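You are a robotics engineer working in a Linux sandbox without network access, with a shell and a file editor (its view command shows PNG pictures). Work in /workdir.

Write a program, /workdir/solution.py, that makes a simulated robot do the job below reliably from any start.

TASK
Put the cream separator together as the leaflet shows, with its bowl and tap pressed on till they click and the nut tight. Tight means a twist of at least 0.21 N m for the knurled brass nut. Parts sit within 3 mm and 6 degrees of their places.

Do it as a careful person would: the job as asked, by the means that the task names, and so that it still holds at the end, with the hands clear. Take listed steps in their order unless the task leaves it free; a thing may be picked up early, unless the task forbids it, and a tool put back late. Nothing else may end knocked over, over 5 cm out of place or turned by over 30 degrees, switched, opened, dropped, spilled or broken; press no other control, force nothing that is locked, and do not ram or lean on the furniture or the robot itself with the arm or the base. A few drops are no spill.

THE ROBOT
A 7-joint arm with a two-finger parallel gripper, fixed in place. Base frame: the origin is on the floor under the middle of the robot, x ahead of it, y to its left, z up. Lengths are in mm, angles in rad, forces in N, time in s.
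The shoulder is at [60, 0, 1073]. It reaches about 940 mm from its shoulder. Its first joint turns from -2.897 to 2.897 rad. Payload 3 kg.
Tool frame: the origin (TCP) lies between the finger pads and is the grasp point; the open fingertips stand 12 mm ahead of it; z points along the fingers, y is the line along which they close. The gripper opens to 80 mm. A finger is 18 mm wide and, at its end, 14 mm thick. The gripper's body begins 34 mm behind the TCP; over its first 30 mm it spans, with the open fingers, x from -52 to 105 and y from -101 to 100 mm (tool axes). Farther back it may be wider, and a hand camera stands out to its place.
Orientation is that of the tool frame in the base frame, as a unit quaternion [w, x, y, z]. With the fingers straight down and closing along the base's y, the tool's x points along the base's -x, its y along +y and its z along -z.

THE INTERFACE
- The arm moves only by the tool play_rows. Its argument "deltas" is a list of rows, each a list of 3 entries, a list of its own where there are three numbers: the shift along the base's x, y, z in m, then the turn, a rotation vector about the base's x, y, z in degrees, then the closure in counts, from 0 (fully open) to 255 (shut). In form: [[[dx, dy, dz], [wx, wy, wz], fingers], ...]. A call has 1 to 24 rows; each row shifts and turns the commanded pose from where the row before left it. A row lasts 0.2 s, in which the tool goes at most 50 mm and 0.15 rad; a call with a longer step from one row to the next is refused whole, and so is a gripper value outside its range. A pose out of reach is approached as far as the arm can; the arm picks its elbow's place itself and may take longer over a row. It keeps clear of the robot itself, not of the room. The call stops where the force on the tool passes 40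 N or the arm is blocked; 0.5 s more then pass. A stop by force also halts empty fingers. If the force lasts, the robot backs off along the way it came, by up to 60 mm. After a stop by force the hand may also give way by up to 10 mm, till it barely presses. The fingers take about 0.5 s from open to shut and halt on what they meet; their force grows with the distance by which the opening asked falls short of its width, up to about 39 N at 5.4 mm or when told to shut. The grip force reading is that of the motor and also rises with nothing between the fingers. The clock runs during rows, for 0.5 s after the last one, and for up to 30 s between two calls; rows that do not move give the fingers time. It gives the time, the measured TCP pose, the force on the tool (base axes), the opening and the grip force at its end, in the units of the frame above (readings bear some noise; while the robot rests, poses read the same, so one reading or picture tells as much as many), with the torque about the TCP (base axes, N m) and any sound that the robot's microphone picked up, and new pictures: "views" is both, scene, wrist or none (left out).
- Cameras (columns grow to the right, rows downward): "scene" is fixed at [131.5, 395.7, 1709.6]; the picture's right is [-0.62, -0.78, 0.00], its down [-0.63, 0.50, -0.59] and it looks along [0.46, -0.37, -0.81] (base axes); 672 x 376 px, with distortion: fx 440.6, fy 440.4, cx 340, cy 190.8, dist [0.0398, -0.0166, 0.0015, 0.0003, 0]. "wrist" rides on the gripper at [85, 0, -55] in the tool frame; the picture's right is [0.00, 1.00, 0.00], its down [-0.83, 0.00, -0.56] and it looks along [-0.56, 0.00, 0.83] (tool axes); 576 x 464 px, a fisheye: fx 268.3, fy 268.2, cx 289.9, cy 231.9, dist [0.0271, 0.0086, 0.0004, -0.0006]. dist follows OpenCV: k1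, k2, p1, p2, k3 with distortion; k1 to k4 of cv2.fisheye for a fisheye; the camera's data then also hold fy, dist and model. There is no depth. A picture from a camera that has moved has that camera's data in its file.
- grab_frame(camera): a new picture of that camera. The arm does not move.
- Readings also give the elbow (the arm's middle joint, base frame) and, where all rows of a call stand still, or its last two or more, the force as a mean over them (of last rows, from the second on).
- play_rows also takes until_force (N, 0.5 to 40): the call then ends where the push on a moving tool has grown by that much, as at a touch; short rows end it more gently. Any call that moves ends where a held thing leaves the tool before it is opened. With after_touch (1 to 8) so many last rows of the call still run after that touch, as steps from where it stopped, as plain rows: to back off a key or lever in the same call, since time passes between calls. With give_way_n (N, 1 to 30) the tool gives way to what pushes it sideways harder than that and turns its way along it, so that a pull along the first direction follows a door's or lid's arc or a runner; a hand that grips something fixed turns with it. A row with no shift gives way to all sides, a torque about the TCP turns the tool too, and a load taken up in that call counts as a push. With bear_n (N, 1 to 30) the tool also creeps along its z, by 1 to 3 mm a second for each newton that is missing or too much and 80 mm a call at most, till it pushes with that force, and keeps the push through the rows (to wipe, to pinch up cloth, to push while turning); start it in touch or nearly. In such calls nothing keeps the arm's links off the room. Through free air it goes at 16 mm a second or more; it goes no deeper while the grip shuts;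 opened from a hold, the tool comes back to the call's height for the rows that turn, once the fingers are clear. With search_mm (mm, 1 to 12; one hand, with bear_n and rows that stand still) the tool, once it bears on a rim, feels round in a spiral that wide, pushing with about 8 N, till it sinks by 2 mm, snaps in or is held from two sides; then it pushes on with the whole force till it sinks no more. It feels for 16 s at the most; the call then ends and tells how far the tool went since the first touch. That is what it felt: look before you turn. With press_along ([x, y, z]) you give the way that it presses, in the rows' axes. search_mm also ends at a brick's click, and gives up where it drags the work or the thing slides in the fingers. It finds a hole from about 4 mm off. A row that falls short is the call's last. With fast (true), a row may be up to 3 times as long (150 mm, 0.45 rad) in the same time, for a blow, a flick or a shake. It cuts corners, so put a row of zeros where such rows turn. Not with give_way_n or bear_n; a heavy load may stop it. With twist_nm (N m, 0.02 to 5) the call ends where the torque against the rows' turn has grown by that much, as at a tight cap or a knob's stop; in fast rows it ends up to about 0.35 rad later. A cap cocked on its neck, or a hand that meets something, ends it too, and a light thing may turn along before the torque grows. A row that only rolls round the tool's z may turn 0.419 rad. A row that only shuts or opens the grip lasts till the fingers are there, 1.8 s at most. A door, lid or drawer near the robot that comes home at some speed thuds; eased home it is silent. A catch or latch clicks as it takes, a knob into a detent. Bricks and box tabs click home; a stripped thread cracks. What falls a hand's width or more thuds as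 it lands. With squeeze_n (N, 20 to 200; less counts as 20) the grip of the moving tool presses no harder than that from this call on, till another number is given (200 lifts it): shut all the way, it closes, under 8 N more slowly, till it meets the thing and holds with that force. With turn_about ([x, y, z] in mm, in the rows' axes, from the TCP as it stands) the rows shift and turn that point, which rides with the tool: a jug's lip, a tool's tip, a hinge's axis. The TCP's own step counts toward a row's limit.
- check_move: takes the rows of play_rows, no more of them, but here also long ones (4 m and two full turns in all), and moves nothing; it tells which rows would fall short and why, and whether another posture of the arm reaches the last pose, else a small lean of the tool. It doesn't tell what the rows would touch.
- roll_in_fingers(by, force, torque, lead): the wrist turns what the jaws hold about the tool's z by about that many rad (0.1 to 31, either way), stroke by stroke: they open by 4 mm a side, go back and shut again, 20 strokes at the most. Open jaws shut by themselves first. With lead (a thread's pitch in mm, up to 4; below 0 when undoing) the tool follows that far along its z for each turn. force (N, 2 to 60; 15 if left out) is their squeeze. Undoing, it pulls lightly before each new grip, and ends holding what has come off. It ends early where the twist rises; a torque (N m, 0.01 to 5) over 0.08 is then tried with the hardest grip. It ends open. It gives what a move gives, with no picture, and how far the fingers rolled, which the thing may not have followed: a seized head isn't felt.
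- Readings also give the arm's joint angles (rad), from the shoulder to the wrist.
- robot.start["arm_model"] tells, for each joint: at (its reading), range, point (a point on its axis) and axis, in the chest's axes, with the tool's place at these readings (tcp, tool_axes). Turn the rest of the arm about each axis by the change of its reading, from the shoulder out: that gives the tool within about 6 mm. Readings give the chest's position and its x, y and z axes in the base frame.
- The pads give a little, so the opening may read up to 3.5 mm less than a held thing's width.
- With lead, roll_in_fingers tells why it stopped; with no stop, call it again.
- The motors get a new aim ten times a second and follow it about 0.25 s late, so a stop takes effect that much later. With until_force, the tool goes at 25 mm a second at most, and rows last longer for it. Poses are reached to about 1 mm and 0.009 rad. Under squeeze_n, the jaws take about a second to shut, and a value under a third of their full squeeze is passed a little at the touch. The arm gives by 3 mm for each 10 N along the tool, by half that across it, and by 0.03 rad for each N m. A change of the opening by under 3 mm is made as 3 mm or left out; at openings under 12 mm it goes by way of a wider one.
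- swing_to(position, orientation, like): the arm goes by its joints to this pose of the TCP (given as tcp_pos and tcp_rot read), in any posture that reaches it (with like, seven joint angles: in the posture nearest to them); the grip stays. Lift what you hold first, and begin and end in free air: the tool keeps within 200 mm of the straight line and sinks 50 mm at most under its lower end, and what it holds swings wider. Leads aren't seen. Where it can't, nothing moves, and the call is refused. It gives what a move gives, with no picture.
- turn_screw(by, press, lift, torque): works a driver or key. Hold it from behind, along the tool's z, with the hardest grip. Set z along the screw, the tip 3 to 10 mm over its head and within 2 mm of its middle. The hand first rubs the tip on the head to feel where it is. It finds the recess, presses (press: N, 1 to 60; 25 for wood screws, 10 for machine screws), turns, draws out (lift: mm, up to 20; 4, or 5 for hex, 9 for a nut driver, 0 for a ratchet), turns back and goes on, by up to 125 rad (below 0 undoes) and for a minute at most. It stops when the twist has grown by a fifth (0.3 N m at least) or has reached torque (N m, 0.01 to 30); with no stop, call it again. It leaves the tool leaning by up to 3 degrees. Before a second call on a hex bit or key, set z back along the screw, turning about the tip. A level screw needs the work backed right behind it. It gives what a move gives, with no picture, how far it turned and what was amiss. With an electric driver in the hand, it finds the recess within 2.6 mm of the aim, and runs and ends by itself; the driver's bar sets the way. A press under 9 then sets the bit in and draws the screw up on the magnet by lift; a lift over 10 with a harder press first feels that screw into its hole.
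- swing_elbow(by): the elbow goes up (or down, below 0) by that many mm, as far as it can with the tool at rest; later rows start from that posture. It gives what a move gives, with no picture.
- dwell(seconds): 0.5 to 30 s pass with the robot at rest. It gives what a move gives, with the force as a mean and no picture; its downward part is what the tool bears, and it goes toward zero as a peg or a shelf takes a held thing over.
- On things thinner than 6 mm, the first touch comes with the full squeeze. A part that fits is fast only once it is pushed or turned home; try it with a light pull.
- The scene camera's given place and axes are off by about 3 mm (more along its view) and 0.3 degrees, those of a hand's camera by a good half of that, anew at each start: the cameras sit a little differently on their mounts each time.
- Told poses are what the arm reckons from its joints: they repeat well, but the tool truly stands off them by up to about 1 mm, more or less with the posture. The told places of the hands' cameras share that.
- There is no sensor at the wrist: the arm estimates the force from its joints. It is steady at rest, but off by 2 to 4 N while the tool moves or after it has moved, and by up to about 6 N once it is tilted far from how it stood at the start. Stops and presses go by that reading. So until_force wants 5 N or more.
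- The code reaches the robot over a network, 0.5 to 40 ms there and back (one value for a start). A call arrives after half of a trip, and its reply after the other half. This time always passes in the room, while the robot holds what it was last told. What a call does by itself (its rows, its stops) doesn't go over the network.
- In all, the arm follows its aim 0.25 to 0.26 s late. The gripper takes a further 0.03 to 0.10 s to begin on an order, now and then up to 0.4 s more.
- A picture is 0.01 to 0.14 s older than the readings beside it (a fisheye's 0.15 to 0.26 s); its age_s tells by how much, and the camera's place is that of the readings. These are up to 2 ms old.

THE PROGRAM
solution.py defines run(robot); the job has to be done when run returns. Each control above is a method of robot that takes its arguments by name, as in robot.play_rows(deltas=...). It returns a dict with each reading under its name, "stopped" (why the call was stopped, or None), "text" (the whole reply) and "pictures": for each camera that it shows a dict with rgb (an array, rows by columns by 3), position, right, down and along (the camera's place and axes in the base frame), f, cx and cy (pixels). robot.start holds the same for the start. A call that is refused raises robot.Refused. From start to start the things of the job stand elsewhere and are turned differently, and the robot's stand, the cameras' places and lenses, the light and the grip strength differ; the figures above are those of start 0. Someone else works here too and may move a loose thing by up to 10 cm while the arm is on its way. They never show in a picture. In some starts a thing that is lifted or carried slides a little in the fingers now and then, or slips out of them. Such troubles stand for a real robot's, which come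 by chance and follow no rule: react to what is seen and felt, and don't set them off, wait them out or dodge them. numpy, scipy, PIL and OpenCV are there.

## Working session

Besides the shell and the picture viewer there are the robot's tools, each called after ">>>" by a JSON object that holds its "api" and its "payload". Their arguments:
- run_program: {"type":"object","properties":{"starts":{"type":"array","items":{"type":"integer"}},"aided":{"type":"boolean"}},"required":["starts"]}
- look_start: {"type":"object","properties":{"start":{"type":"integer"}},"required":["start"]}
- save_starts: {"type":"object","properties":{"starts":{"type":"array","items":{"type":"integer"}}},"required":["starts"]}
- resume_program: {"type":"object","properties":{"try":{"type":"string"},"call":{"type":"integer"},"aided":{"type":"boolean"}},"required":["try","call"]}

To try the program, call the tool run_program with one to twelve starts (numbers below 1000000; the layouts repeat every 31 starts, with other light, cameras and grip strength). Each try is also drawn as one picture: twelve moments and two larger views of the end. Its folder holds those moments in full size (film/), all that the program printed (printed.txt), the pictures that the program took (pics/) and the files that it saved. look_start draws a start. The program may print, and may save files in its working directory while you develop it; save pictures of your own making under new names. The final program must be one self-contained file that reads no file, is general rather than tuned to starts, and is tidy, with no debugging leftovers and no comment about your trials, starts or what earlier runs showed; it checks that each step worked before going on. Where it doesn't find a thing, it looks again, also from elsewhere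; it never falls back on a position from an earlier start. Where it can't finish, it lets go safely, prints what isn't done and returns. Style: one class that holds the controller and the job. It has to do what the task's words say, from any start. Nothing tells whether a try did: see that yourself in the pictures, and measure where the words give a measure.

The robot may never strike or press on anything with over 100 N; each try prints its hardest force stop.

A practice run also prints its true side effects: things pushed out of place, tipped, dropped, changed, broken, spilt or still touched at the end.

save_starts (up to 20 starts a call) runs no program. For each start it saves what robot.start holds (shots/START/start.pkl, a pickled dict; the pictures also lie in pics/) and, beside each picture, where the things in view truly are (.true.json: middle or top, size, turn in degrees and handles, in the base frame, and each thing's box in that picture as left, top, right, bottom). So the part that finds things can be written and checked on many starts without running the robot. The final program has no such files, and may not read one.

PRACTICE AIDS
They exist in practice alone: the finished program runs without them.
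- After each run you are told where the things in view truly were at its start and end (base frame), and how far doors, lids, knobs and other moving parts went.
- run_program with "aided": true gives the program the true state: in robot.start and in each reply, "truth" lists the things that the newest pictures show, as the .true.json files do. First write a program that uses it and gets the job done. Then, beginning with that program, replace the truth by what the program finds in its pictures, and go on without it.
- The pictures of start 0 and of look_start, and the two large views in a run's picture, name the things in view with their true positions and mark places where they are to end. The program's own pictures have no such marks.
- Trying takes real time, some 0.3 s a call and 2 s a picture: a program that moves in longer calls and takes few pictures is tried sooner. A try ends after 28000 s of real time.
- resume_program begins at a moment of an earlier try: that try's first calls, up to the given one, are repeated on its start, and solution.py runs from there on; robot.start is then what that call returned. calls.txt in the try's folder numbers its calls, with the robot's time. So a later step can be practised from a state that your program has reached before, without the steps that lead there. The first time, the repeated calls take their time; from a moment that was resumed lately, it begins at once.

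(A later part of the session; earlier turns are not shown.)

View /workdir/tmp/a.png

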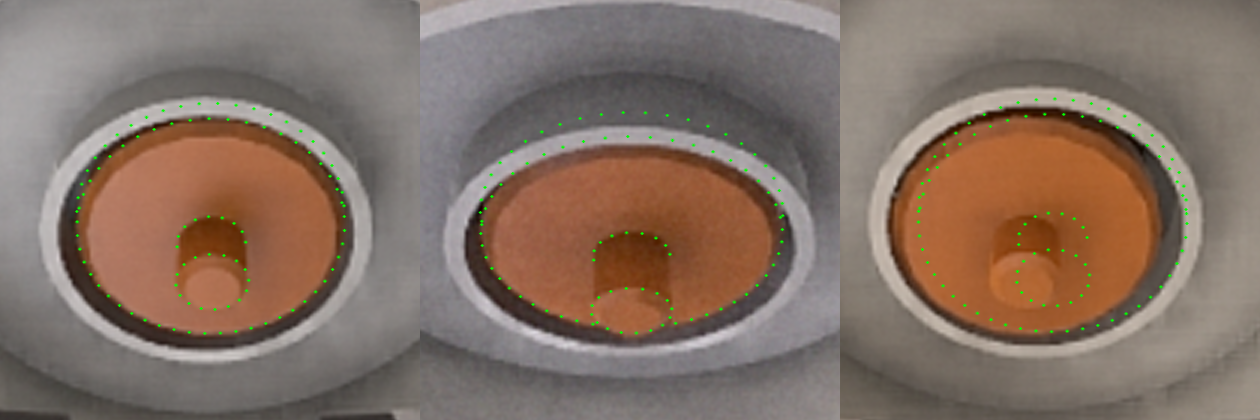

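>>> {"api": "run_program", "payload": {"starts": [8,13,14,15,16,17,18,19,20,21,22,23]}}

```text
start 8: the program ran to its end; ended at 349 s after 231 calls; force stops 0; side effects: none; picture: runs/017_start8/film.png
truly, at the start (base frame, mm): white cone disc middle [26.0, 563.0, 779.0], turned -45.0 degrees; white cone disc middle [91.0, 498.0, 779.0], turned -45.0 degrees; white cone disc middle [157.0, 433.0, 779.0], turned -45.0 degrees; white cone disc middle [91.0, 628.0, 779.0], turned -45.0 degrees; white cone disc middle [156.0, 564.0, 779.0], turned -45.0 degrees; red top disc middle [221.0, 499.0, 784.0], turned -45.0 degrees; separator bowl hood middle [351.0, 556.0, 769.0], turned 68.0 degrees; blue skim milk spout middle [571.0, 269.0, 753.0], turned 118.0 degrees; yellow cream spout middle [613.0, 21.0, 753.0], turned -141.0 degrees; white float chamber middle [346.0, 351.0, 763.0], turned -26.0 degrees; orange float middle [694.0, 403.0, 751.0], turned 79.0 degrees; separator milk tank middle [751.0, 168.0, 785.0], turned -134.0 degrees; separator bowl base middle [548.0, 525.0, 777.0], turned 51.0 degrees; knurled brass nut middle [293.0, 643.0, 746.0], turned -24.0 degrees; black milk tap middle [209.0, 731.0, 794.0], turned -42.0 degrees; disc holder middle [124.0, 531.0, 768.0], turned -45.0 degrees
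truly, at the end (base frame, mm): separator bowl hood middle [481.0, 410.0, 878.0], turned 47.0 degrees; blue skim milk spout middle [571.0, 269.0, 753.0], turned 118.0 degrees; yellow cream spout middle [613.0, 21.0, 753.0], turned -141.0 degrees; white float chamber middle [346.0, 351.0, 763.0], turned -26.0 degrees; orange float middle [694.0, 403.0, 751.0], turned 79.0 degrees; separator milk tank middle [751.0, 168.0, 785.0], turned -134.0 degrees; separator bowl base middle [481.0, 410.0, 881.0], turned -88.0 degrees; knurled brass nut middle [194.0, 594.0, 753.0], turned -36.0 degrees; black milk tap middle [209.0, 731.0, 794.0], turned -42.0 degrees; cream separator crank middle [560.0, 489.0, 777.0], turned to 0.0 degrees (shut 0.0, open 360.0)
truly, parts that move: cream separator crank turns from 0 (shut) to 360 (open) degrees: 0 at the start, 0 to 0 on the way, 0 at the end
Trying again, as the arm was stopped on its way.
Trying again, as the nut slipped out of the fingers.
Trying again, as there is no room to take the nut.
Trying again, as there is no room to take the nut.
Trying again, as there is no room to take the nut.
Trying again, as there is no room to take the nut.
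Trying again, as there is no room to take the nut.
Stopped, as the nut couldn't be put on. Not put on: nut, blue spout, yellow spout, chamber, float, tank, tap

start 13: the program ran to its end; ended at 151 s after 70 calls; force stops 0; side effects: none; picture: runs/017_start13/film.png
truly, at the start (base frame, mm): white cone disc middle [241.0, 554.0, 779.0], turned -39.0 degrees; white cone disc middle [313.0, 496.0, 779.0], turned -39.0 degrees; white cone disc middle [385.0, 439.0, 779.0], turned -39.0 degrees; white cone disc middle [299.0, 625.0, 779.0], turned -39.0 degrees; white cone disc middle [371.0, 568.0, 779.0], turned -39.0 degrees; red top disc middle [443.0, 511.0, 784.0], turned -39.0 degrees; separator bowl hood middle [575.0, 560.0, 769.0], turned 3.0 degrees; blue skim milk spout middle [655.0, 230.0, 753.0], turned 133.0 degrees; yellow cream spout middle [760.0, 44.0, 753.0], turned 22.0 degrees; white float chamber middle [438.0, 282.0, 763.0], turned 164.0 degrees; orange float middle [760.0, 470.0, 751.0], turned 67.0 degrees; separator milk tank middle [918.0, 199.0, 785.0], turned -54.0 degrees; separator bowl base middle [224.0, 710.0, 777.0], turned 19.0 degrees; knurled brass nut middle [491.0, 668.0, 746.0], turned 69.0 degrees; black milk tap middle [452.0, 770.0, 794.0], turned -12.0 degrees; disc holder middle [342.0, 532.0, 768.0], turned -39.0 degrees
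truly, at the end (base frame, mm): white cone disc middle [241.0, 554.0, 779.0], turned -39.0 degrees; white cone disc middle [313.0, 496.0, 779.0], turned -39.0 degrees; white cone disc middle [385.0, 439.0, 779.0], turned -39.0 degrees; white cone disc middle [299.0, 625.0, 779.0], turned -39.0 degrees; white cone disc middle [371.0, 568.0, 779.0], turned -39.0 degrees; red top disc middle [443.0, 511.0, 784.0], turned -39.0 degrees; separator bowl hood middle [575.0, 560.0, 769.0], turned 3.0 degrees; blue skim milk spout middle [655.0, 230.0, 753.0], turned 133.0 degrees; yellow cream spout middle [760.0, 44.0, 753.0], turned 22.0 degrees; white float chamber middle [438.0, 282.0, 763.0], turned 164.0 degrees; orange float middle [760.0, 470.0, 751.0], turned 67.0 degrees; separator milk tank middle [918.0, 199.0, 785.0], turned -54.0 degrees; separator bowl base middle [224.0, 710.0, 777.0], turned 19.0 degrees; knurled brass nut middle [491.0, 668.0, 746.0], turned 69.0 degrees; black milk tap middle [452.0, 770.0, 794.0], turned -12.0 degrees; cream separator crank middle [702.0, 489.0, 777.0], turned to 0.0 degrees (shut 0.0, open 360.0)
truly, parts that move: cream separator crank turns from 0 (shut) to 360 (open) degrees: 0 at the start, 0 to 0 on the way, 0 at the end
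Trying again, as there is no room to take the float.
Trying again, as there is no room to take the float.
Trying again, as there is no room to take the float.
Trying again, as there is no room to take the float.
Trying again, as there is no room to take the float.
Trying again, as there is no room to take the float.
Trying again, as there is no room to take the float.
Stopped, as the base couldn't be put on. Not put on: base, white disc, white disc, white disc, white disc, white disc, red disc, hood, nut, blue spout, yellow spout, chamber, float, tank, tap

start 14: the program ran to its end; ended at 506 s after 249 calls; force stops 0; side effects: none; picture: runs/017_start14/film.png
truly, at the start (base frame, mm): white cone disc middle [268.0, 579.0, 779.0], turned -87.0 degrees; white cone disc middle [273.0, 487.0, 779.0], turned -87.0 degrees; white cone disc middle [278.0, 396.0, 779.0], turned -87.0 degrees; white cone disc middle [360.0, 585.0, 779.0], turned -87.0 degrees; white cone disc middle [365.0, 493.0, 779.0], turned -87.0 degrees; red top disc middle [370.0, 401.0, 784.0], turned -87.0 degrees; separator bowl hood middle [645.0, 251.0, 769.0], turned 160.0 degrees; blue skim milk spout middle [336.0, 49.0, 753.0], turned 92.0 degrees; yellow cream spout middle [296.0, -148.0, 753.0], turned 176.0 degrees; white float chamber middle [283.0, 275.0, 763.0], turned -87.0 degrees; orange float middle [592.0, 107.0, 751.0], turned -147.0 degrees; separator milk tank middle [516.0, -169.0, 785.0], turned -111.0 degrees; separator bowl base middle [595.0, 402.0, 777.0], turned -1.0 degrees; knurled brass nut middle [641.0, 480.0, 746.0], turned -111.0 degrees; black milk tap middle [581.0, 592.0, 794.0], turned -123.0 degrees; disc holder middle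 [319.0, 490.0, 768.0], turned -87.0 degrees
truly, at the end (base frame, mm): separator bowl hood middle [480.0, 199.0, 878.0], turned 130.0 degrees; blue skim milk spout middle [336.0, 49.0, 753.0], turned 92.0 degrees; yellow cream spout middle [296.0, -148.0, 753.0], turned 176.0 degrees; white float chamber middle [283.0, 275.0, 763.0], turned -87.0 degrees; orange float middle [592.0, 107.0, 751.0], turned -147.0 degrees; separator milk tank middle [516.0, -169.0, 785.0], turned -111.0 degrees; separator bowl base middle [480.0, 200.0, 881.0], turned -160.0 degrees; knurled brass nut middle [480.0, 200.0, 913.0], turned 15.0 degrees; black milk tap middle [581.0, 592.0, 794.0], turned -123.0 degrees; cream separator crank middle [592.0, 200.0, 777.0], turned to 0.0 degrees (shut 0.0, open 360.0)
truly, parts that move: cream separator crank turns from 0 (shut) to 360 (open) degrees: 0 at the start, 0 to 0 on the way, 0 at the end
Trying again, as there is no room to take the blue spout.
Trying again, as there is no room to take the blue spout.
Trying again, as there is no room to take the blue spout.
Trying again, as there is no room to take the blue spout.
Trying again, as there is no room to take the blue spout.
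Trying again, as there is no room to take the blue spout.
Trying again, as there is no room to take the blue spout.
Stopped, as the blue spout couldn't be put on. Not put on: blue spout, yellow spout, chamber, float, tank, tap

start 15: the program ran to its end; ended at 682 s after 346 calls; force stops 1, the hardest at 40 N; side effects: none; picture: runs/017_start15/film.png
truly, at the start (base frame, mm): white cone disc middle [378.0, 602.0, 779.0], turned -119.0 degrees; white cone disc middle [333.0, 521.0, 779.0], turned -119.0 degrees; white cone disc middle [289.0, 441.0, 779.0], turned -119.0 degrees; white cone disc middle [458.0, 557.0, 779.0], turned -119.0 degrees; white cone disc middle [414.0, 477.0, 779.0], turned -119.0 degrees; red top disc middle [370.0, 396.0, 784.0], turned -119.0 degrees; separator bowl hood middle [637.0, 95.0, 769.0], turned -19.0 degrees; blue skim milk spout middle [327.0, 31.0, 753.0], turned 159.0 degrees; yellow cream spout middle [323.0, -214.0, 753.0], turned -178.0 degrees; white float chamber middle [340.0, 252.0, 763.0], turned -94.0 degrees; orange float middle [504.0, 54.0, 751.0], turned -25.0 degrees; separator milk tank middle [543.0, -126.0, 785.0], turned -100.0 degrees; separator bowl base middle [611.0, 325.0, 777.0], turned 160.0 degrees; knurled brass nut middle [444.0, 295.0, 746.0], turned 124.0 degrees; black milk tap middle [585.0, 641.0, 794.0], turned -69.0 degrees; disc holder middle [374.0, 499.0, 768.0], turned -119.0 degrees
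truly, at the end (base frame, mm): blue skim milk spout middle [505.0, 213.0, 875.0], turned 115.0 degrees; yellow cream spout middle [453.0, 174.0, 895.0], turned -46.0 degrees; white float chamber middle [480.0, 199.0, 925.0], turned -72.0 degrees; separator milk tank middle [479.0, 200.0, 987.0], turned -49.0 degrees; black milk tap middle [479.0, 200.0, 1006.0], turned -89.0 degrees; cream separator crank middle [592.0, 200.0, 777.0], turned to 0.0 degrees (shut 0.0, open 360.0)
truly, parts that move: cream separator crank turns from 0 (shut) to 360 (open) degrees: 0 at the start, 0 to 0 on the way, 0 at the end
Trying again, as the base isn't where it was.
The separator is together.

start 16: the program ran to its end; ended at 896 s after 459 calls; force stops 0; side effects: none; picture: runs/017_start16/film.png
truly, at the start (base frame, mm): white cone disc middle [60.0, 578.0, 779.0], turned -29.0 degrees; white cone disc middle [140.0, 533.0, 779.0], turned -29.0 degrees; white cone disc middle [221.0, 488.0, 779.0], turned -29.0 degrees; white cone disc middle [105.0, 658.0, 779.0], turned -29.0 degrees; white cone disc middle [185.0, 613.0, 779.0], turned -29.0 degrees; red top disc middle [266.0, 568.0, 784.0], turned -29.0 degrees; separator bowl hood middle [432.0, 649.0, 769.0], turned 125.0 degrees; blue skim milk spout middle [410.0, 290.0, 753.0], turned 135.0 degrees; yellow cream spout middle [543.0, 156.0, 753.0], turned -162.0 degrees; white float chamber middle [298.0, 389.0, 763.0], turned 132.0 degrees; orange float middle [559.0, 518.0, 751.0], turned 65.0 degrees; separator milk tank middle [664.0, 334.0, 785.0], turned -46.0 degrees; separator bowl base middle [343.0, 795.0, 777.0], turned 152.0 degrees; knurled brass nut middle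 [280.0, 733.0, 746.0], turned 162.0 degrees; black milk tap middle [210.0, 856.0, 794.0], turned -46.0 degrees; disc holder middle [163.0, 573.0, 768.0], turned -29.0 degrees
truly, at the end (base frame, mm): separator bowl hood middle [410.0, 481.0, 878.0], turned 64.0 degrees; blue skim milk spout middle [380.0, 487.0, 875.0], turned -101.0 degrees; yellow cream spout middle [412.0, 446.0, 895.0], turned 6.0 degrees; white float chamber middle [560.0, 439.0, 763.0], turned 96.0 degrees; orange float middle [558.0, 440.0, 773.0], turned -135.0 degrees; separator milk tank middle [700.0, 271.0, 785.0], turned 141.0 degrees; separator bowl base middle [410.0, 481.0, 881.0], turned 2.0 degrees; knurled brass nut middle [410.0, 481.0, 913.0], turned -135.0 degrees; disc holder middle [163.0, 573.0, 768.0], turned -29.0 degrees
truly, parts that move: cream separator crank turns from 0 (shut) to 360 (open) degrees: 0 at the start, 0 to 0 on the way, 0 at the end
Trying again, as the tap slipped out of the fingers.
Trying again, as the tap isn't to be seen.
Trying again, as the tap isn't to be seen.
Trying again, as the tap isn't to be seen.
Trying again, as the tap isn't to be seen.
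Trying again, as the tap isn't to be seen.
Trying again, as the tap isn't to be seen.
Stopped, as the tap couldn't be put on. Not put on: tap

start 17: the program ran to its end; ended at 518 s after 213 calls; force stops 0; side effects: none; picture: runs/017_start17/film.png
truly, at the start (base frame, mm): white cone disc middle [506.0, 203.0, 779.0], turned -99.0 degrees; white cone disc middle [492.0, 112.0, 779.0], turned -99.0 degrees; white cone disc middle [478.0, 21.0, 779.0], turned -99.0 degrees; white cone disc middle [597.0, 189.0, 779.0], turned -99.0 degrees; white cone disc middle [583.0, 98.0, 779.0], turned -99.0 degrees; red top disc middle [569.0, 7.0, 784.0], turned -99.0 degrees; separator bowl hood middle [833.0, -148.0, 769.0], turned 107.0 degrees; blue skim milk spout middle [509.0, -339.0, 753.0], turned 125.0 degrees; yellow cream spout middle [510.0, -554.0, 753.0], turned -177.0 degrees; white float chamber middle [525.0, -129.0, 763.0], turned 160.0 degrees; orange float middle [825.0, -356.0, 751.0], turned -51.0 degrees; separator milk tank middle [696.0, -558.0, 785.0], turned -94.0 degrees; separator bowl base middle [723.0, -44.0, 777.0], turned 2.0 degrees; knurled brass nut middle [838.0, 75.0, 746.0], turned -1.0 degrees; black milk tap middle [803.0, 156.0, 794.0], turned -117.0 degrees
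truly, at the end (base frame, mm): separator bowl hood middle [680.0, -200.0, 878.0], turned 56.0 degrees; blue skim milk spout middle [509.0, -339.0, 753.0], turned 125.0 degrees; yellow cream spout middle [510.0, -554.0, 753.0], turned -177.0 degrees; white float chamber middle [525.0, -129.0, 763.0], turned 160.0 degrees; orange float middle [720.0, 79.0, 751.0], turned -172.0 degrees; separator milk tank middle [696.0, -558.0, 785.0], turned -94.0 degrees; separator bowl base middle [680.0, -200.0, 881.0], turned 93.0 degrees; knurled brass nut middle [680.0, -200.0, 913.0], turned 112.0 degrees; black milk tap middle [803.0, 156.0, 794.0], turned -117.0 degrees; cream separator crank middle [792.0, -200.0, 777.0], turned to 0.0 degrees (shut 0.0, open 360.0); cream separator leaflet middle [992.0, -143.0, 873.0], turned -89.0 degrees; disc holder middle [537.0, 105.0, 768.0], turned -99.0 degrees
truly, parts that move: cream separator crank turns from 0 (shut) to 360 (open) degrees: 0 at the start, 0 to 0 on the way, 0 at the end
Stopped, as the nut doesn't sit as it should. Not put on: nut, blue spout, yellow spout, chamber, float, tank, tap

start 18: the program ran to its end; ended at 632 s after 318 calls; force stops 0; side effects: none; picture: runs/017_start18/film.png
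truly, at the start (base frame, mm): white cone disc middle [302.0, 614.0, 779.0], turned -80.0 degrees; white cone disc middle [319.0, 524.0, 779.0], turned -80.0 degrees; white cone disc middle [336.0, 433.0, 779.0], turned -80.0 degrees; white cone disc middle [393.0, 631.0, 779.0], turned -80.0 degrees; white cone disc middle [410.0, 541.0, 779.0], turned -80.0 degrees; red top disc middle [426.0, 450.0, 784.0], turned -80.0 degrees; separator bowl hood middle [642.0, 248.0, 769.0], turned 2.0 degrees; blue skim milk spout middle [407.0, 38.0, 753.0], turned 91.0 degrees; yellow cream spout middle [309.0, -192.0, 753.0], turned -179.0 degrees; white float chamber middle [334.0, 229.0, 763.0], turned 94.0 degrees; orange float middle [574.0, 73.0, 751.0], turned -95.0 degrees; separator milk tank middle [533.0, -191.0, 785.0], turned -171.0 degrees; separator bowl base middle [598.0, 354.0, 777.0], turned -87.0 degrees; knurled brass nut middle [414.0, 328.0, 746.0], turned 128.0 degrees; black milk tap middle [544.0, 646.0, 794.0], turned -62.0 degrees; cream separator crank middle [592.0, 200.0, 777.0], turned to 0.1 degrees (shut 0.0, open 360.0)
truly, at the end (base frame, mm): blue skim milk spout middle [464.0, 224.0, 875.0], turned -145.0 degrees; yellow cream spout middle [500.0, 232.0, 895.0], turned 148.0 degrees; white float chamber middle [480.0, 200.0, 925.0], turned 123.0 degrees; separator milk tank middle [480.0, 200.0, 987.0], turned -111.0 degrees; black milk tap middle [480.0, 200.0, 1006.0], turned -91.0 degrees; cream separator crank middle [592.0, 200.0, 777.0], turned to 0.1 degrees (shut 0.0, open 360.0)
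truly, parts that move: cream separator crank turns from 0 (shut) to 360 (open) degrees: 0.1 at the start, 0.1 to 0.1 on the way, 0.1 at the end
The separator is together.

start 19: the program ran to its end; ended at 765 s after 339 calls; force stops 0; side effects: none; picture: runs/017_start19/film.png
truly, at the start (base frame, mm): white cone disc middle [268.0, 686.0, 779.0], turned -86.0 degrees; white cone disc middle [275.0, 594.0, 779.0], turned -86.0 degrees; white cone disc middle [281.0, 502.0, 779.0], turned -86.0 degrees; white cone disc middle [360.0, 692.0, 779.0], turned -86.0 degrees; white cone disc middle [366.0, 600.0, 779.0], turned -86.0 degrees; red top disc middle [373.0, 509.0, 784.0], turned -86.0 degrees; separator bowl hood middle [592.0, 561.0, 769.0], turned 3.0 degrees; blue skim milk spout middle [342.0, 145.0, 753.0], turned 89.0 degrees; yellow cream spout middle [323.0, -42.0, 753.0], turned 177.0 degrees; white float chamber middle [321.0, 361.0, 763.0], turned 67.0 degrees; orange float middle [481.0, 95.0, 751.0], turned 93.0 degrees; separator milk tank middle [509.0, -70.0, 785.0], turned -93.0 degrees; separator bowl base middle [622.0, 228.0, 777.0], turned -121.0 degrees; knurled brass nut middle [439.0, 781.0, 746.0], turned -20.0 degrees; black milk tap middle [558.0, 747.0, 794.0], turned -98.0 degrees; cream separator crank middle [592.0, 300.0, 777.0], turned to 0.0 degrees (shut 0.0, open 360.0)
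truly, at the end (base frame, mm): separator bowl hood middle [480.0, 299.0, 878.0], turned -14.0 degrees; blue skim milk spout middle [483.0, 270.0, 875.0], turned 6.0 degrees; yellow cream spout middle [323.0, -42.0, 753.0], turned 177.0 degrees; white float chamber middle [321.0, 361.0, 763.0], turned 67.0 degrees; orange float middle [481.0, 95.0, 751.0], turned 93.0 degrees; separator milk tank middle [509.0, -70.0, 785.0], turned -93.0 degrees; knurled brass nut middle [480.0, 300.0, 913.0], turned -94.0 degrees; black milk tap middle [558.0, 747.0, 794.0], turned -98.0 degrees
truly, parts that move: cream separator crank turns from 0 (shut) to 360 (open) degrees: 0 at the start, 0 to 0 on the way, 0 at the end
Trying again, as there is no room to take the yellow spout.
Trying again, as there is no room to take the yellow spout.
Trying again, as there is no room to take the yellow spout.
Trying again, as there is no room to take the yellow spout.
Trying again, as there is no room to take the yellow spout.
Trying again, as there is no room to take the yellow spout.
Trying again, as there is no room to take the yellow spout.
Stopped, as the yellow spout couldn't be put on. Not put on: yellow spout, chamber, float, tank, tap

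start 20: the program ran to its end; ended at 163 s after 70 calls; force stops 0; side effects: none; picture: runs/017_start20/film.png
truly, at the start (base frame, mm): white cone disc middle [218.0, 550.0, 779.0], turned -47.0 degrees; white cone disc middle [280.0, 482.0, 779.0], turned -47.0 degrees; white cone disc middle [343.0, 414.0, 779.0], turned -47.0 degrees; white cone disc middle [285.0, 612.0, 779.0], turned -47.0 degrees; white cone disc middle [348.0, 544.0, 779.0], turned -47.0 degrees; red top disc middle [410.0, 477.0, 784.0], turned -47.0 degrees; separator bowl hood middle [534.0, 584.0, 769.0], turned 102.0 degrees; blue skim milk spout middle [612.0, 226.0, 753.0], turned -68.0 degrees; yellow cream spout middle [760.0, 32.0, 753.0], turned -130.0 degrees; white float chamber middle [441.0, 325.0, 763.0], turned 150.0 degrees; orange float middle [706.0, 537.0, 751.0], turned 147.0 degrees; separator milk tank middle [914.0, 179.0, 785.0], turned 23.0 degrees; separator bowl base middle [505.0, 768.0, 777.0], turned 143.0 degrees; knurled brass nut middle [601.0, 648.0, 746.0], turned 68.0 degrees; black milk tap middle [454.0, 668.0, 794.0], turned -78.0 degrees; disc holder middle [314.0, 513.0, 768.0], turned -47.0 degrees
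truly, at the end (base frame, mm): white cone disc middle [218.0, 550.0, 779.0], turned -47.0 degrees; white cone disc middle [280.0, 482.0, 779.0], turned -47.0 degrees; white cone disc middle [343.0, 414.0, 779.0], turned -47.0 degrees; white cone disc middle [285.0, 612.0, 779.0], turned -47.0 degrees; white cone disc middle [348.0, 544.0, 779.0], turned -47.0 degrees; red top disc middle [410.0, 477.0, 784.0], turned -47.0 degrees; separator bowl hood middle [534.0, 584.0, 769.0], turned 102.0 degrees; blue skim milk spout middle [612.0, 226.0, 753.0], turned -68.0 degrees; yellow cream spout middle [760.0, 32.0, 753.0], turned -130.0 degrees; white float chamber middle [441.0, 325.0, 763.0], turned 150.0 degrees; orange float middle [706.0, 537.0, 751.0], turned 147.0 degrees; separator milk tank middle [914.0, 179.0, 785.0], turned 23.0 degrees; separator bowl base middle [505.0, 768.0, 777.0], turned 143.0 degrees; knurled brass nut middle [601.0, 648.0, 746.0], turned 68.0 degrees; black milk tap middle [454.0, 668.0, 794.0], turned -78.0 degrees; cream separator crank middle [701.0, 490.0, 777.0], turned to 0.0 degrees (shut 0.0, open 360.0)
truly, parts that move: cream separator crank turns from 0 (shut) to 360 (open) degrees: 0 at the start, 0 to 0 on the way, 0 at the end
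Trying again, as there is no room to take the float.
Trying again, as there is no room to take the float.
Trying again, as there is no room to take the float.
Trying again, as there is no room to take the float.
Trying again, as there is no room to take the float.
Trying again, as there is no room to take the float.
Trying again, as there is no room to take the float.
Stopped, as the base couldn't be put on. Not put on: base, white disc, white disc, white disc, white disc, white disc, red disc, hood, nut, blue spout, yellow spout, chamber, float, tank, tap

start 21: the program ran to its end; ended at 647 s after 343 calls; force stops 0; side effects: none; picture: runs/017_start21/film.png
truly, at the start (base frame, mm): white cone disc middle [134.0, 549.0, 779.0], turned -36.0 degrees; white cone disc middle [209.0, 495.0, 779.0], turned -36.0 degrees; white cone disc middle [284.0, 441.0, 779.0], turned -36.0 degrees; white cone disc middle [188.0, 623.0, 779.0], turned -36.0 degrees; white cone disc middle [263.0, 570.0, 779.0], turned -36.0 degrees; red top disc middle [337.0, 516.0, 784.0], turned -36.0 degrees; separator bowl hood middle [418.0, 599.0, 769.0], turned -63.0 degrees; blue skim milk spout middle [581.0, 219.0, 753.0], turned 136.0 degrees; yellow cream spout middle [765.0, 20.0, 753.0], turned 45.0 degrees; white float chamber middle [405.0, 290.0, 763.0], turned -131.0 degrees; orange float middle [712.0, 302.0, 751.0], turned 148.0 degrees; separator milk tank middle [858.0, 194.0, 785.0], turned -48.0 degrees; separator bowl base middle [529.0, 641.0, 777.0], turned -133.0 degrees; knurled brass nut middle [505.0, 549.0, 746.0], turned 118.0 degrees; black milk tap middle [421.0, 827.0, 794.0], turned -46.0 degrees; disc holder middle [236.0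, 532.0, 768.0], turned -36.0 degrees
truly, at the end (base frame, mm): blue skim milk spout middle [522.0, 414.0, 875.0], turned -99.0 degrees; yellow cream spout middle [557.0, 373.0, 895.0], turned 8.0 degrees; white float chamber middle [551.0, 410.0, 925.0], turned -81.0 degrees; separator milk tank middle [551.0, 409.0, 987.0], turned -19.0 degrees; black milk tap middle [421.0, 827.0, 794.0], turned -46.0 degrees; cream separator crank middle [631.0, 489.0, 777.0], turned to 0.0 degrees (shut 0.0, open 360.0)
truly, parts that move: cream separator crank turns from 0 (shut) to 360 (open) degrees: 0 at the start, 0 to 0 on the way, 0 at the end
Trying again, as there is no room to take the tap.
Trying again, as there is no room to take the tap.
Trying again, as there is no room to take the tap.
Trying again, as there is no room to take the tap.
Trying again, as there is no room to take the tap.
Trying again, as there is no room to take the tap.
Trying again, as there is no room to take the tap.
Stopped, as the tap couldn't be put on. Not put on: tap

start 22: the program ran to its end; ended at 604 s after 310 calls; force stops 0; side effects: none; picture: runs/017_start22/film.png
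truly, at the start (base frame, mm): white cone disc middle [37.0, 628.0, 779.0], turned -37.0 degrees; white cone disc middle [111.0, 573.0, 779.0], turned -37.0 degrees; white cone disc middle [185.0, 518.0, 779.0], turned -37.0 degrees; white cone disc middle [92.0, 701.0, 779.0], turned -37.0 degrees; white cone disc middle [166.0, 646.0, 779.0], turned -37.0 degrees; red top disc middle [240.0, 591.0, 784.0], turned -37.0 degrees; separator bowl hood middle [317.0, 711.0, 769.0], turned 130.0 degrees; blue skim milk spout middle [409.0, 301.0, 753.0], turned 129.0 degrees; yellow cream spout middle [532.0, 109.0, 753.0], turned -133.0 degrees; white float chamber middle [247.0, 395.0, 763.0], turned 145.0 degrees; orange float middle [594.0, 490.0, 751.0], turned -180.0 degrees; separator milk tank middle [724.0, 211.0, 785.0], turned -59.0 degrees; separator bowl base middle [467.0, 617.0, 777.0], turned -115.0 degrees; knurled brass nut middle [62.0, 494.0, 746.0], turned 58.0 degrees; black milk tap middle [186.0, 822.0, 794.0], turned -64.0 degrees; cream separator crank middle [489.0, 560.0, 777.0], turned to 0.0 degrees (shut 0.0, open 360.0)
truly, at the end (base frame, mm): blue skim milk spout middle [381.0, 486.0, 875.0], turned -101.0 degrees; yellow cream spout middle [417.0, 445.0, 895.0], turned 10.0 degrees; white float chamber middle [410.0, 481.0, 925.0], turned 145.0 degrees; separator milk tank middle [409.0, 481.0, 987.0], turned -29.0 degrees; black milk tap middle [409.0, 481.0, 1006.0], turned -84.0 degrees; cream separator crank middle [489.0, 560.0, 777.0], turned to 0.0 degrees (shut 0.0, open 360.0)
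truly, parts that move: cream separator crank turns from 0 (shut) to 360 (open) degrees: 0 at the start, 0 to 0 on the way, 0 at the end
The separator is together.

start 23: the program ran to its end; ended at 31 s after 15 calls; force stops 0; side effects: none; picture: runs/017_start23/film.png
truly, at the start (base frame, mm): white cone disc middle [248.0, 572.0, 779.0], turned -50.0 degrees; white cone disc middle [306.0, 501.0, 779.0], turned -50.0 degrees; white cone disc middle [365.0, 431.0, 779.0], turned -50.0 degrees; white cone disc middle [318.0, 631.0, 779.0], turned -50.0 degrees; white cone disc middle [377.0, 560.0, 779.0], turned -50.0 degrees; red top disc middle [436.0, 490.0, 784.0], turned -50.0 degrees; separator bowl hood middle [623.0, 564.0, 769.0], turned 32.0 degrees; blue skim milk spout middle [636.0, 162.0, 753.0], turned 172.0 degrees; yellow cream spout middle [810.0, -47.0, 753.0], turned 109.0 degrees; white float chamber middle [465.0, 340.0, 763.0], turned -42.0 degrees; orange float middle [759.0, 452.0, 751.0], turned 136.0 degrees; separator milk tank middle [937.0, 184.0, 785.0], turned -131.0 degrees; separator bowl base middle [482.0, 674.0, 777.0], turned -121.0 degrees; knurled brass nut middle [538.0, 608.0, 746.0], turned -4.0 degrees; black milk tap middle [387.0, 743.0, 794.0], turned -47.0 degrees; disc holder middle [342.0, 531.0, 768.0], turned -50.0 degrees
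truly, at the end (base frame, mm): white cone disc middle [248.0, 572.0, 779.0], turned -50.0 degrees; white cone disc middle [306.0, 501.0, 779.0], turned -50.0 degrees; white cone disc middle [365.0, 431.0, 779.0], turned -50.0 degrees; white cone disc middle [318.0, 631.0, 779.0], turned -50.0 degrees; white cone disc middle [377.0, 560.0, 779.0], turned -50.0 degrees; red top disc middle [436.0, 490.0, 784.0], turned -50.0 degrees; separator bowl hood middle [623.0, 564.0, 769.0], turned 32.0 degrees; blue skim milk spout middle [636.0, 162.0, 753.0], turned 172.0 degrees; yellow cream spout middle [810.0, -47.0, 753.0], turned 109.0 degrees; white float chamber middle [465.0, 340.0, 763.0], turned -42.0 degrees; orange float middle [759.0, 452.0, 751.0], turned 136.0 degrees; separator milk tank middle [937.0, 184.0, 785.0], turned -131.0 degrees; separator bowl base middle [482.0, 674.0, 777.0], turned -121.0 degrees; knurled brass nut middle [538.0, 608.0, 746.0], turned -4.0 degrees; black milk tap middle [387.0, 743.0, 794.0], turned -47.0 degrees; cream separator crank middle [701.0, 490.0, 777.0], turned to 0.0 degrees (shut 0.0, open 360.0)
truly, parts that move: cream separator crank turns from 0 (shut) to 360 (open) degrees: 0 at the start, 0 to 0 on the way, 0 at the end
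Stopped, as the separator's stand doesn't look as it should. Not put on: base, white disc, white disc, white disc, white disc, white disc, red disc, hood, nut, blue spout, yellow spout, chamber, float, tank, tap
```

```bash
cd /workdir; for s in 15 18 19; do echo == $s; grep "spout" runs/017_start$s/log.txt | grep "fit\|grasp" | head -14| cut -c1-150; done; grep "stops so far" runs/017_start15/log.txt | head -1 | cut -c1-330
```

```text
== 15
 grasp blue spout cost 17 tilt 0 q [0.01, 0.22, 0.0, 2.94, 0.0, -0.01, -1.56]
 fit ['blue spout']  n229 0.76 at [317.1   1.7 740. ] d [ 1.9 -2.   0. ] rot [0. 0. 3.] tilt 0.0
 fit ['blue spout'] held n234 0.77 at [319.4  -1.6 781.8] d [-3.2 -2.5  0.4] rot [-0.3 -0.3  1.9] tilt 0.4
 fit ['blue spout'] held n234 0.76 at [319.4  -1.6 781.8] d [-3.1 -2.5  0.4] rot [-0.3 -0.3  1.5] tilt 0.5
 fit ['blue spout'] held n239 0.62 at [479.4 198.7 879.9] d [ 0.3  0.3 -0.2] rot [ 0.2  0.1 -0.6] tilt 0.3
 fit ['blue spout'] held n239 0.62 at [479.4 198.7 879.9] d [ 0.2  0.3 -0.2] rot [ 0.2  0.1 -0.7] tilt 0.3
 fit ['blue spout']  n244 0.65 at [479.4 198.6 862. ] d [0.2 0.2 0. ] rot [ 0.3 -0.3  0. ] tilt 0.4
 grasp yellow spout cost 3 tilt 0 q [-0.84, 0.34, 0.0, 2.65, -0.0, 0.16, -1.1]
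 fit ['yellow spout']  n249 0.89 at [ 322.7 -252.3  740. ] d [ 2.  -3.4  0. ] rot [0.  0.  1.2] tilt 0.0
 fit ['yellow spout'] held n254 0.80 at [ 322.1 -254.2  782.6] d [-1.  -1.7 -0.2] rot [-0.1 -0.2  0.7] tilt 0.3
 fit ['yellow spout'] held n254 0.80 at [ 322.1 -254.3  782.7] d [-1.  -1.8 -0.1] rot [-0.2 -0.2  0.7] tilt 0.4
 fit ['yellow spout'] held n259 0.85 at [480.  199.5 907.7] d [-0.4 -1.  -0.5] rot [-0.8  0.4  0.1] tilt 0.9
 fit ['yellow spout'] held n259 0.81 at [479.9 199.3 907.6] d [-0.3 -0.8 -0.6] rot [-0.7  0.3 -1. ] tilt 0.8
 fit ['yellow spout']  n264 0.56 at [479.1 198.3 882.7] d [-0.  -0.1  0.7] rot [-1.3  1.6  1. ] tilt 2.1
== 18
 grasp blue spout cost 15 tilt 0 q [-0.06, 0.24, 0.0, 2.88, -0.0, 0.02, -3.46]
 fit ['blue spout']  n203 0.92 at [377.6  36.9 740. ] d [ 0.3 -0.3  0. ] rot [0.  0.  0.1] tilt 0.0
 fit ['blue spout'] held n207 0.90 at [376.4  35.2 779.9] d [ 1.   1.6 -0.7] rot [ 1.1 -0.1  1.6] tilt 1.2
 fit ['blue spout'] held n207 0.89 at [376.5  35.1 780. ] d [ 1.   1.7 -0.6] rot [ 1.1 -0.1  1.2] tilt 1.2
 fit ['blue spout'] held n212 0.79 at [480.1 199.4 880.6] d [-0.2 -0.1  0.3] rot [-0.   0.1  0.1] tilt 0.1
 fit ['blue spout'] held n212 0.79 at [480.1 199.5 880.6] d [-0.2 -0.1  0.3] rot [-0.   0.1  0.1] tilt 0.1
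 fit ['blue spout']  n217 0.81 at [480.9 199.1 862.1] d [ 0.6 -0.5  0.1] rot [ 0.1 -0.1 -0. ] tilt 0.1
 grasp yellow spout cost 9 tilt 0 q [-0.75, 0.32, 0.0, 2.69, -0.0, 0.13, -1.53]
 fit ['yellow spout']  n222 0.73 at [ 309.4 -228.7  740. ] d [-0.6 -0.1  0. ] rot [0.  0.  2.7] tilt 0.0
 fit ['yellow spout'] held n227 0.62 at [ 313.8 -226.7  782.3] d [ 4.  -1.8 -0.2] rot [-0.7  0.1 -2.2] tilt 0.8
 fit ['yellow spout'] held n227 0.65 at [ 313.8 -226.7  782.4] d [ 4.  -1.9 -0.2] rot [-0.7  0.1 -8.8] tilt 0.9
 fit ['yellow spout'] held n232 0.61 at [480.4 199.4 907.6] d [ 0.2 -0.2 -0.2] rot [-0.3  0.  -1.5] tilt 0.4
 fit ['yellow spout'] held n232 0.65 at [480.4 199.4 907.5] d [ 0.2 -0.2 -0.2] rot [-0.3 -0.1 -3.6] tilt 0.4
 fit ['yellow spout']  n237 0.61 at [480.3 200.2 882.4] d [0.  0.6 0.4] rot [ 0. -0. -0.] tilt 0.1
== 19
 grasp blue spout cost 11 tilt 0 q [0.48, 0.25, 0.0, 2.84, 0.0, 0.05, -1.35]
 fit ['blue spout']  n220 0.81 at [313.  145.5 740. ] d [-0.1 -0.   0. ] rot [0.  0.  0.4] tilt 0.0
 fit ['blue spout'] held n224 0.80 at [313.7 147.  780. ] d [ 1.6 -1.9  0.2] rot [-0.2 -0.8 -0.2] tilt 0.8
 fit ['blue spout'] held n224 0.79 at [313.7 147.1 780. ] d [ 1.7 -1.9  0.2] rot [-0.1 -0.7 -4. ] tilt 0.7
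 fit ['blue spout'] held n229 0.66 at [480.4 299.6 880.4] d [ 0.1 -0.4 -0. ] rot [-0.1  0.1 -0.5] tilt 0.2
 fit ['blue spout'] held n229 0.65 at [480.4 299.5 880.5] d [-0.  -0.5  0. ] rot [-0.1  0.1 -1.7] tilt 0.2
 fit ['blue spout']  n234 0.68 at [480.5 299.4 862.3] d [ 0.3 -0.3  0.3] rot [ 0.  -0.2 -0.2] tilt 0.2
 grasp yellow spout cost 1695 tilt 0 q [-0.33, 0.24, 0.0, 2.89, 0.0, 0.01, 1.76]
 grasp yellow spout cost 1696 tilt 0 q [-0.34, 0.24, 0.0, 2.89, 0.0, 0.01, 1.76]
 grasp yellow spout cost 1697 tilt 0 q [-0.33, 0.24, 0.0, 2.89, 0.0, 0.01, 1.76]
 grasp yellow spout cost 1696 tilt 0 q [-0.33, 0.24, 0.0, 2.89, 0.0, 0.01, 1.76]
 grasp yellow spout cost 1696 tilt 0 q [-0.33, 0.24, 0.0, 2.89, 0.0, 0.01, 1.76]
 grasp yellow spout cost 1696 tilt 0 q [-0.33, 0.24, 0.0, 2.89, 0.0, 0.01, 1.76]
 grasp yellow spout cost 1698 tilt 0 q [-0.33, 0.24, 0.0, 2.89, 0.0, 0.01, 1.76]
   219 343.1 play_2 [480.4, 198.8, 929.7] F[3.9, 3.3, -0.2] Tz-0.02 w25.3 g37 q[0.48, -0.02, -0.04, 2.51, -0.0, 0.65, -2.0] stops so far: 1, the hardest at 40 N; stopped in row 2: the force on the tool passed its limit at 40 N (the readings are from after the stop); the commanded pose is now the measured one
```

```bash
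cd /workdir && grep -A22 "^install tap" runs/017_start16/log.txt | sed 's/ q\[[^]]*\]//' | cut -c1-200; grep -A30 "^install tank" runs/017_start16/log.txt | sed 's/ q\[[^]]*\]//' | cut -c1-200
```

```text
install tap
pick tap
   289 585.4 play_1 [495.6, 442.7, 1077.6] F[-0.9, 1.2, -0.2] Tz-0.01 w44.4 g0 
 grasp tap cost 32 tilt 24 q [1.39, 1.24, 0.0, 0.81, 0.12, 0.69, -0.26]
   290 587.7 swing [207.1, 835.3, 1077.3] F[-1.5, 0.9, -0.1] Tz-0.08 w44.4 g0 
   291 589.4 play_5 [211.6, 854.9, 897.9] F[0.9, 0.4, 0.1] Tz-0.09 w44.4 g0 
   292 590.1 play_1 [211.7, 854.9, 898.1] F[0.9, 0.5, 0.4] Tz-0.09 w44.4 g0 
 fit ['tap']  n292 0.79 at [210.7 856.  740. ] d [-0.6  1.1  0. ] rot [0. 0. 0.] tilt 0.0
take tap
   293 590.9 play_1 [210.7, 855.8, 898.3] F[0.9, -0.2, -0.1] Tz-0.12 w44.4 g0 
   294 593.9 play_12 [211.0, 855.9, 841.1] F[-0.6, 1.1, -0.9] Tz-0.05 w44.4 g0 
   295 594.8 play_1 [211.0, 855.9, 840.6] F[-0.2, 0.9, -0.6] Tz-0.04 w20.7 g36 
   296 595.9 play_3 [210.5, 855.9, 896.7] F[-0.8, 0.5, -1.6] Tz-0.11 w20.7 g35 
   297 596.7 play_1 [210.8, 855.7, 897.5] F[-0.6, 1.1, -0.5] Tz-0.13 w20.7 g36 
 fit ['tap'] held n297 0.87 at [211.  856.3 796.7] d [ 0.5 -0.5 -0.2] rot [-0.1 -0.3 -0. ] tilt 0.3
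 fit ['tap'] held n297 0.87 at [211.  856.3 796.7] d [ 0.5 -0.5 -0.2] rot [-0.2 -0.6 -0. ] tilt 0.6
seat tap
   298 599.0 play_7 [200.8, 796.0, 1182.9] F[-0.1, 1.1, -0.4] Tz-0.11 w20.7 g36 
   299 601.5 swing [411.0, 479.1, 1184.7] F[-0.7, 0.9, -0.7] Tz-0.16 w20.7 g36 
   300 602.2 play_1 [411.0, 479.7, 1154.4] F[0.6, 1.4, -0.3] Tz-0.11 w20.7 g36 
lower tap
   301 605.9 play_10 [411.1, 480.0, 1076.7] F[0.2, 0.8, 0.3] Tz-0.17 w20.7 g36 
   302 606.6 play_1 [411.1, 480.1, 1076.9] F[0.2, 0.7, 0.6] Tz-0.16 w20.7 g36 
install tank
pick tank
   271 562.1 play_1 [410.1, 480.6, 995.9] F[1.0, 1.0, 0.2] Tz-0.13 w31.5 g0 
 grasp tank cost 1 tilt 6 q [0.35, 0.72, 0.0, 1.7, 0.16, 0.71, -0.03]
   272 564.0 swing [688.9, 243.4, 996.9] F[-0.4, 1.6, 0.4] Tz-0.07 w31.5 g0 
   273 565.2 play_3 [688.9, 243.0, 877.5] F[-0.7, 0.7, -1.0] Tz-0.10 w31.5 g0 
   274 566.0 play_1 [688.8, 243.2, 877.8] F[-0.7, 0.5, -1.0] Tz-0.10 w31.5 g0 
 fit ['tank']  n274 0.83 at [664.1 332.8 740. ] d [-0.5 -0.6  0. ] rot [0. 0. 0.] tilt 0.0
take tank
   275 569.5 play_14 [689.2, 243.1, 812.7] F[0.1, 0.5, -0.4] Tz-0.11 w31.5 g0 
   276 570.4 play_1 [689.1, 243.0, 812.6] F[0.2, 0.4, -0.1] Tz-0.08 w4.4 g36 
   277 571.7 play_4 [688.6, 242.4, 877.7] F[-0.5, 1.2, -3.2] Tz-0.11 w4.4 g36 
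   278 572.5 play_1 [688.8, 243.0, 877.4] F[-0.6, -0.2, -3.2] Tz-0.11 w4.4 g36 
 fit ['tank'] held n278 0.73 at [659.3 331.  803.3] d [-5.6 -0.6 -1.4] rot [-0.6 -0.1  3. ] tilt 0.7
 fit ['tank'] held n278 0.73 at [659.3 331.  803.3] d [-5.6 -0.6 -1.4] rot [-0.6 -0.1  3. ] tilt 0.7
seat tank
   279 574.4 play_5 [689.2, 243.1, 1070.8] F[-0.1, -0.1, -3.3] Tz-0.06 w4.4 g36 
   280 575.7 swing [495.8, 443.0, 1070.5] F[0.9, -1.3, -2.1] Tz-0.09 w4.4 g36 
   281 576.6 play_1 [496.6, 442.3, 1040.9] F[-0.6, 0.5, -3.5] Tz-0.04 w4.4 g36 
lower tank
   282 577.5 play_1 [496.6, 442.2, 1033.1] F[0.2, 1.3, -2.1] Tz-0.03 w4.4 g36 
   283 578.2 play_1 [496.6, 442.2, 1033.2] F[0.2, 1.3, -2.0] Tz-0.03 w4.4 g36 
 fit ['tank'] held n283 0.65 at [411.2 480.3 959.9] d [ 0.  -0.1 -0.3] rot [-0.1 -0.1  0. ] tilt 0.2
 fit ['tank'] held n283 0.65 at [411.2 480.3 959.9] d [ 0.  -0.1 -0.3] rot [-0.1 -0.1  0. ] tilt 0.2
   284 579.1 play_1 [495.7, 443.3, 1033.3] F[0.2, 0.8, -2.1] Tz-0.05 w4.4 g36 
   285 580.8 play_6 [496.3, 443.0, 1014.5] F[0.3, 0.1, 2.2] Tz0.00 w4.4 g35 
release tank
   286 582.2 play_1 [496.2, 443.0, 1014.7] F[0.5, 1.0, 0.7] Tz-0.07 w30.4 g0 
   287 583.5 play_4 [495.6, 442.7, 1077.6] F[-1.0, 1.3, -0.2] Tz-0.02 w30.4 g0 
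   288 584.3 play_1 [495.6, 442.7, 1077.6] F[-0.9, 1.2, -0.3] Tz-0.02 w30.4 g0 
 fit ['tank']  n288 0.78 at [410.6 480.1 942.1] d [-0.  -0.4  0.1] rot [-0.1 -0.1 -0. ] tilt 0.1
```

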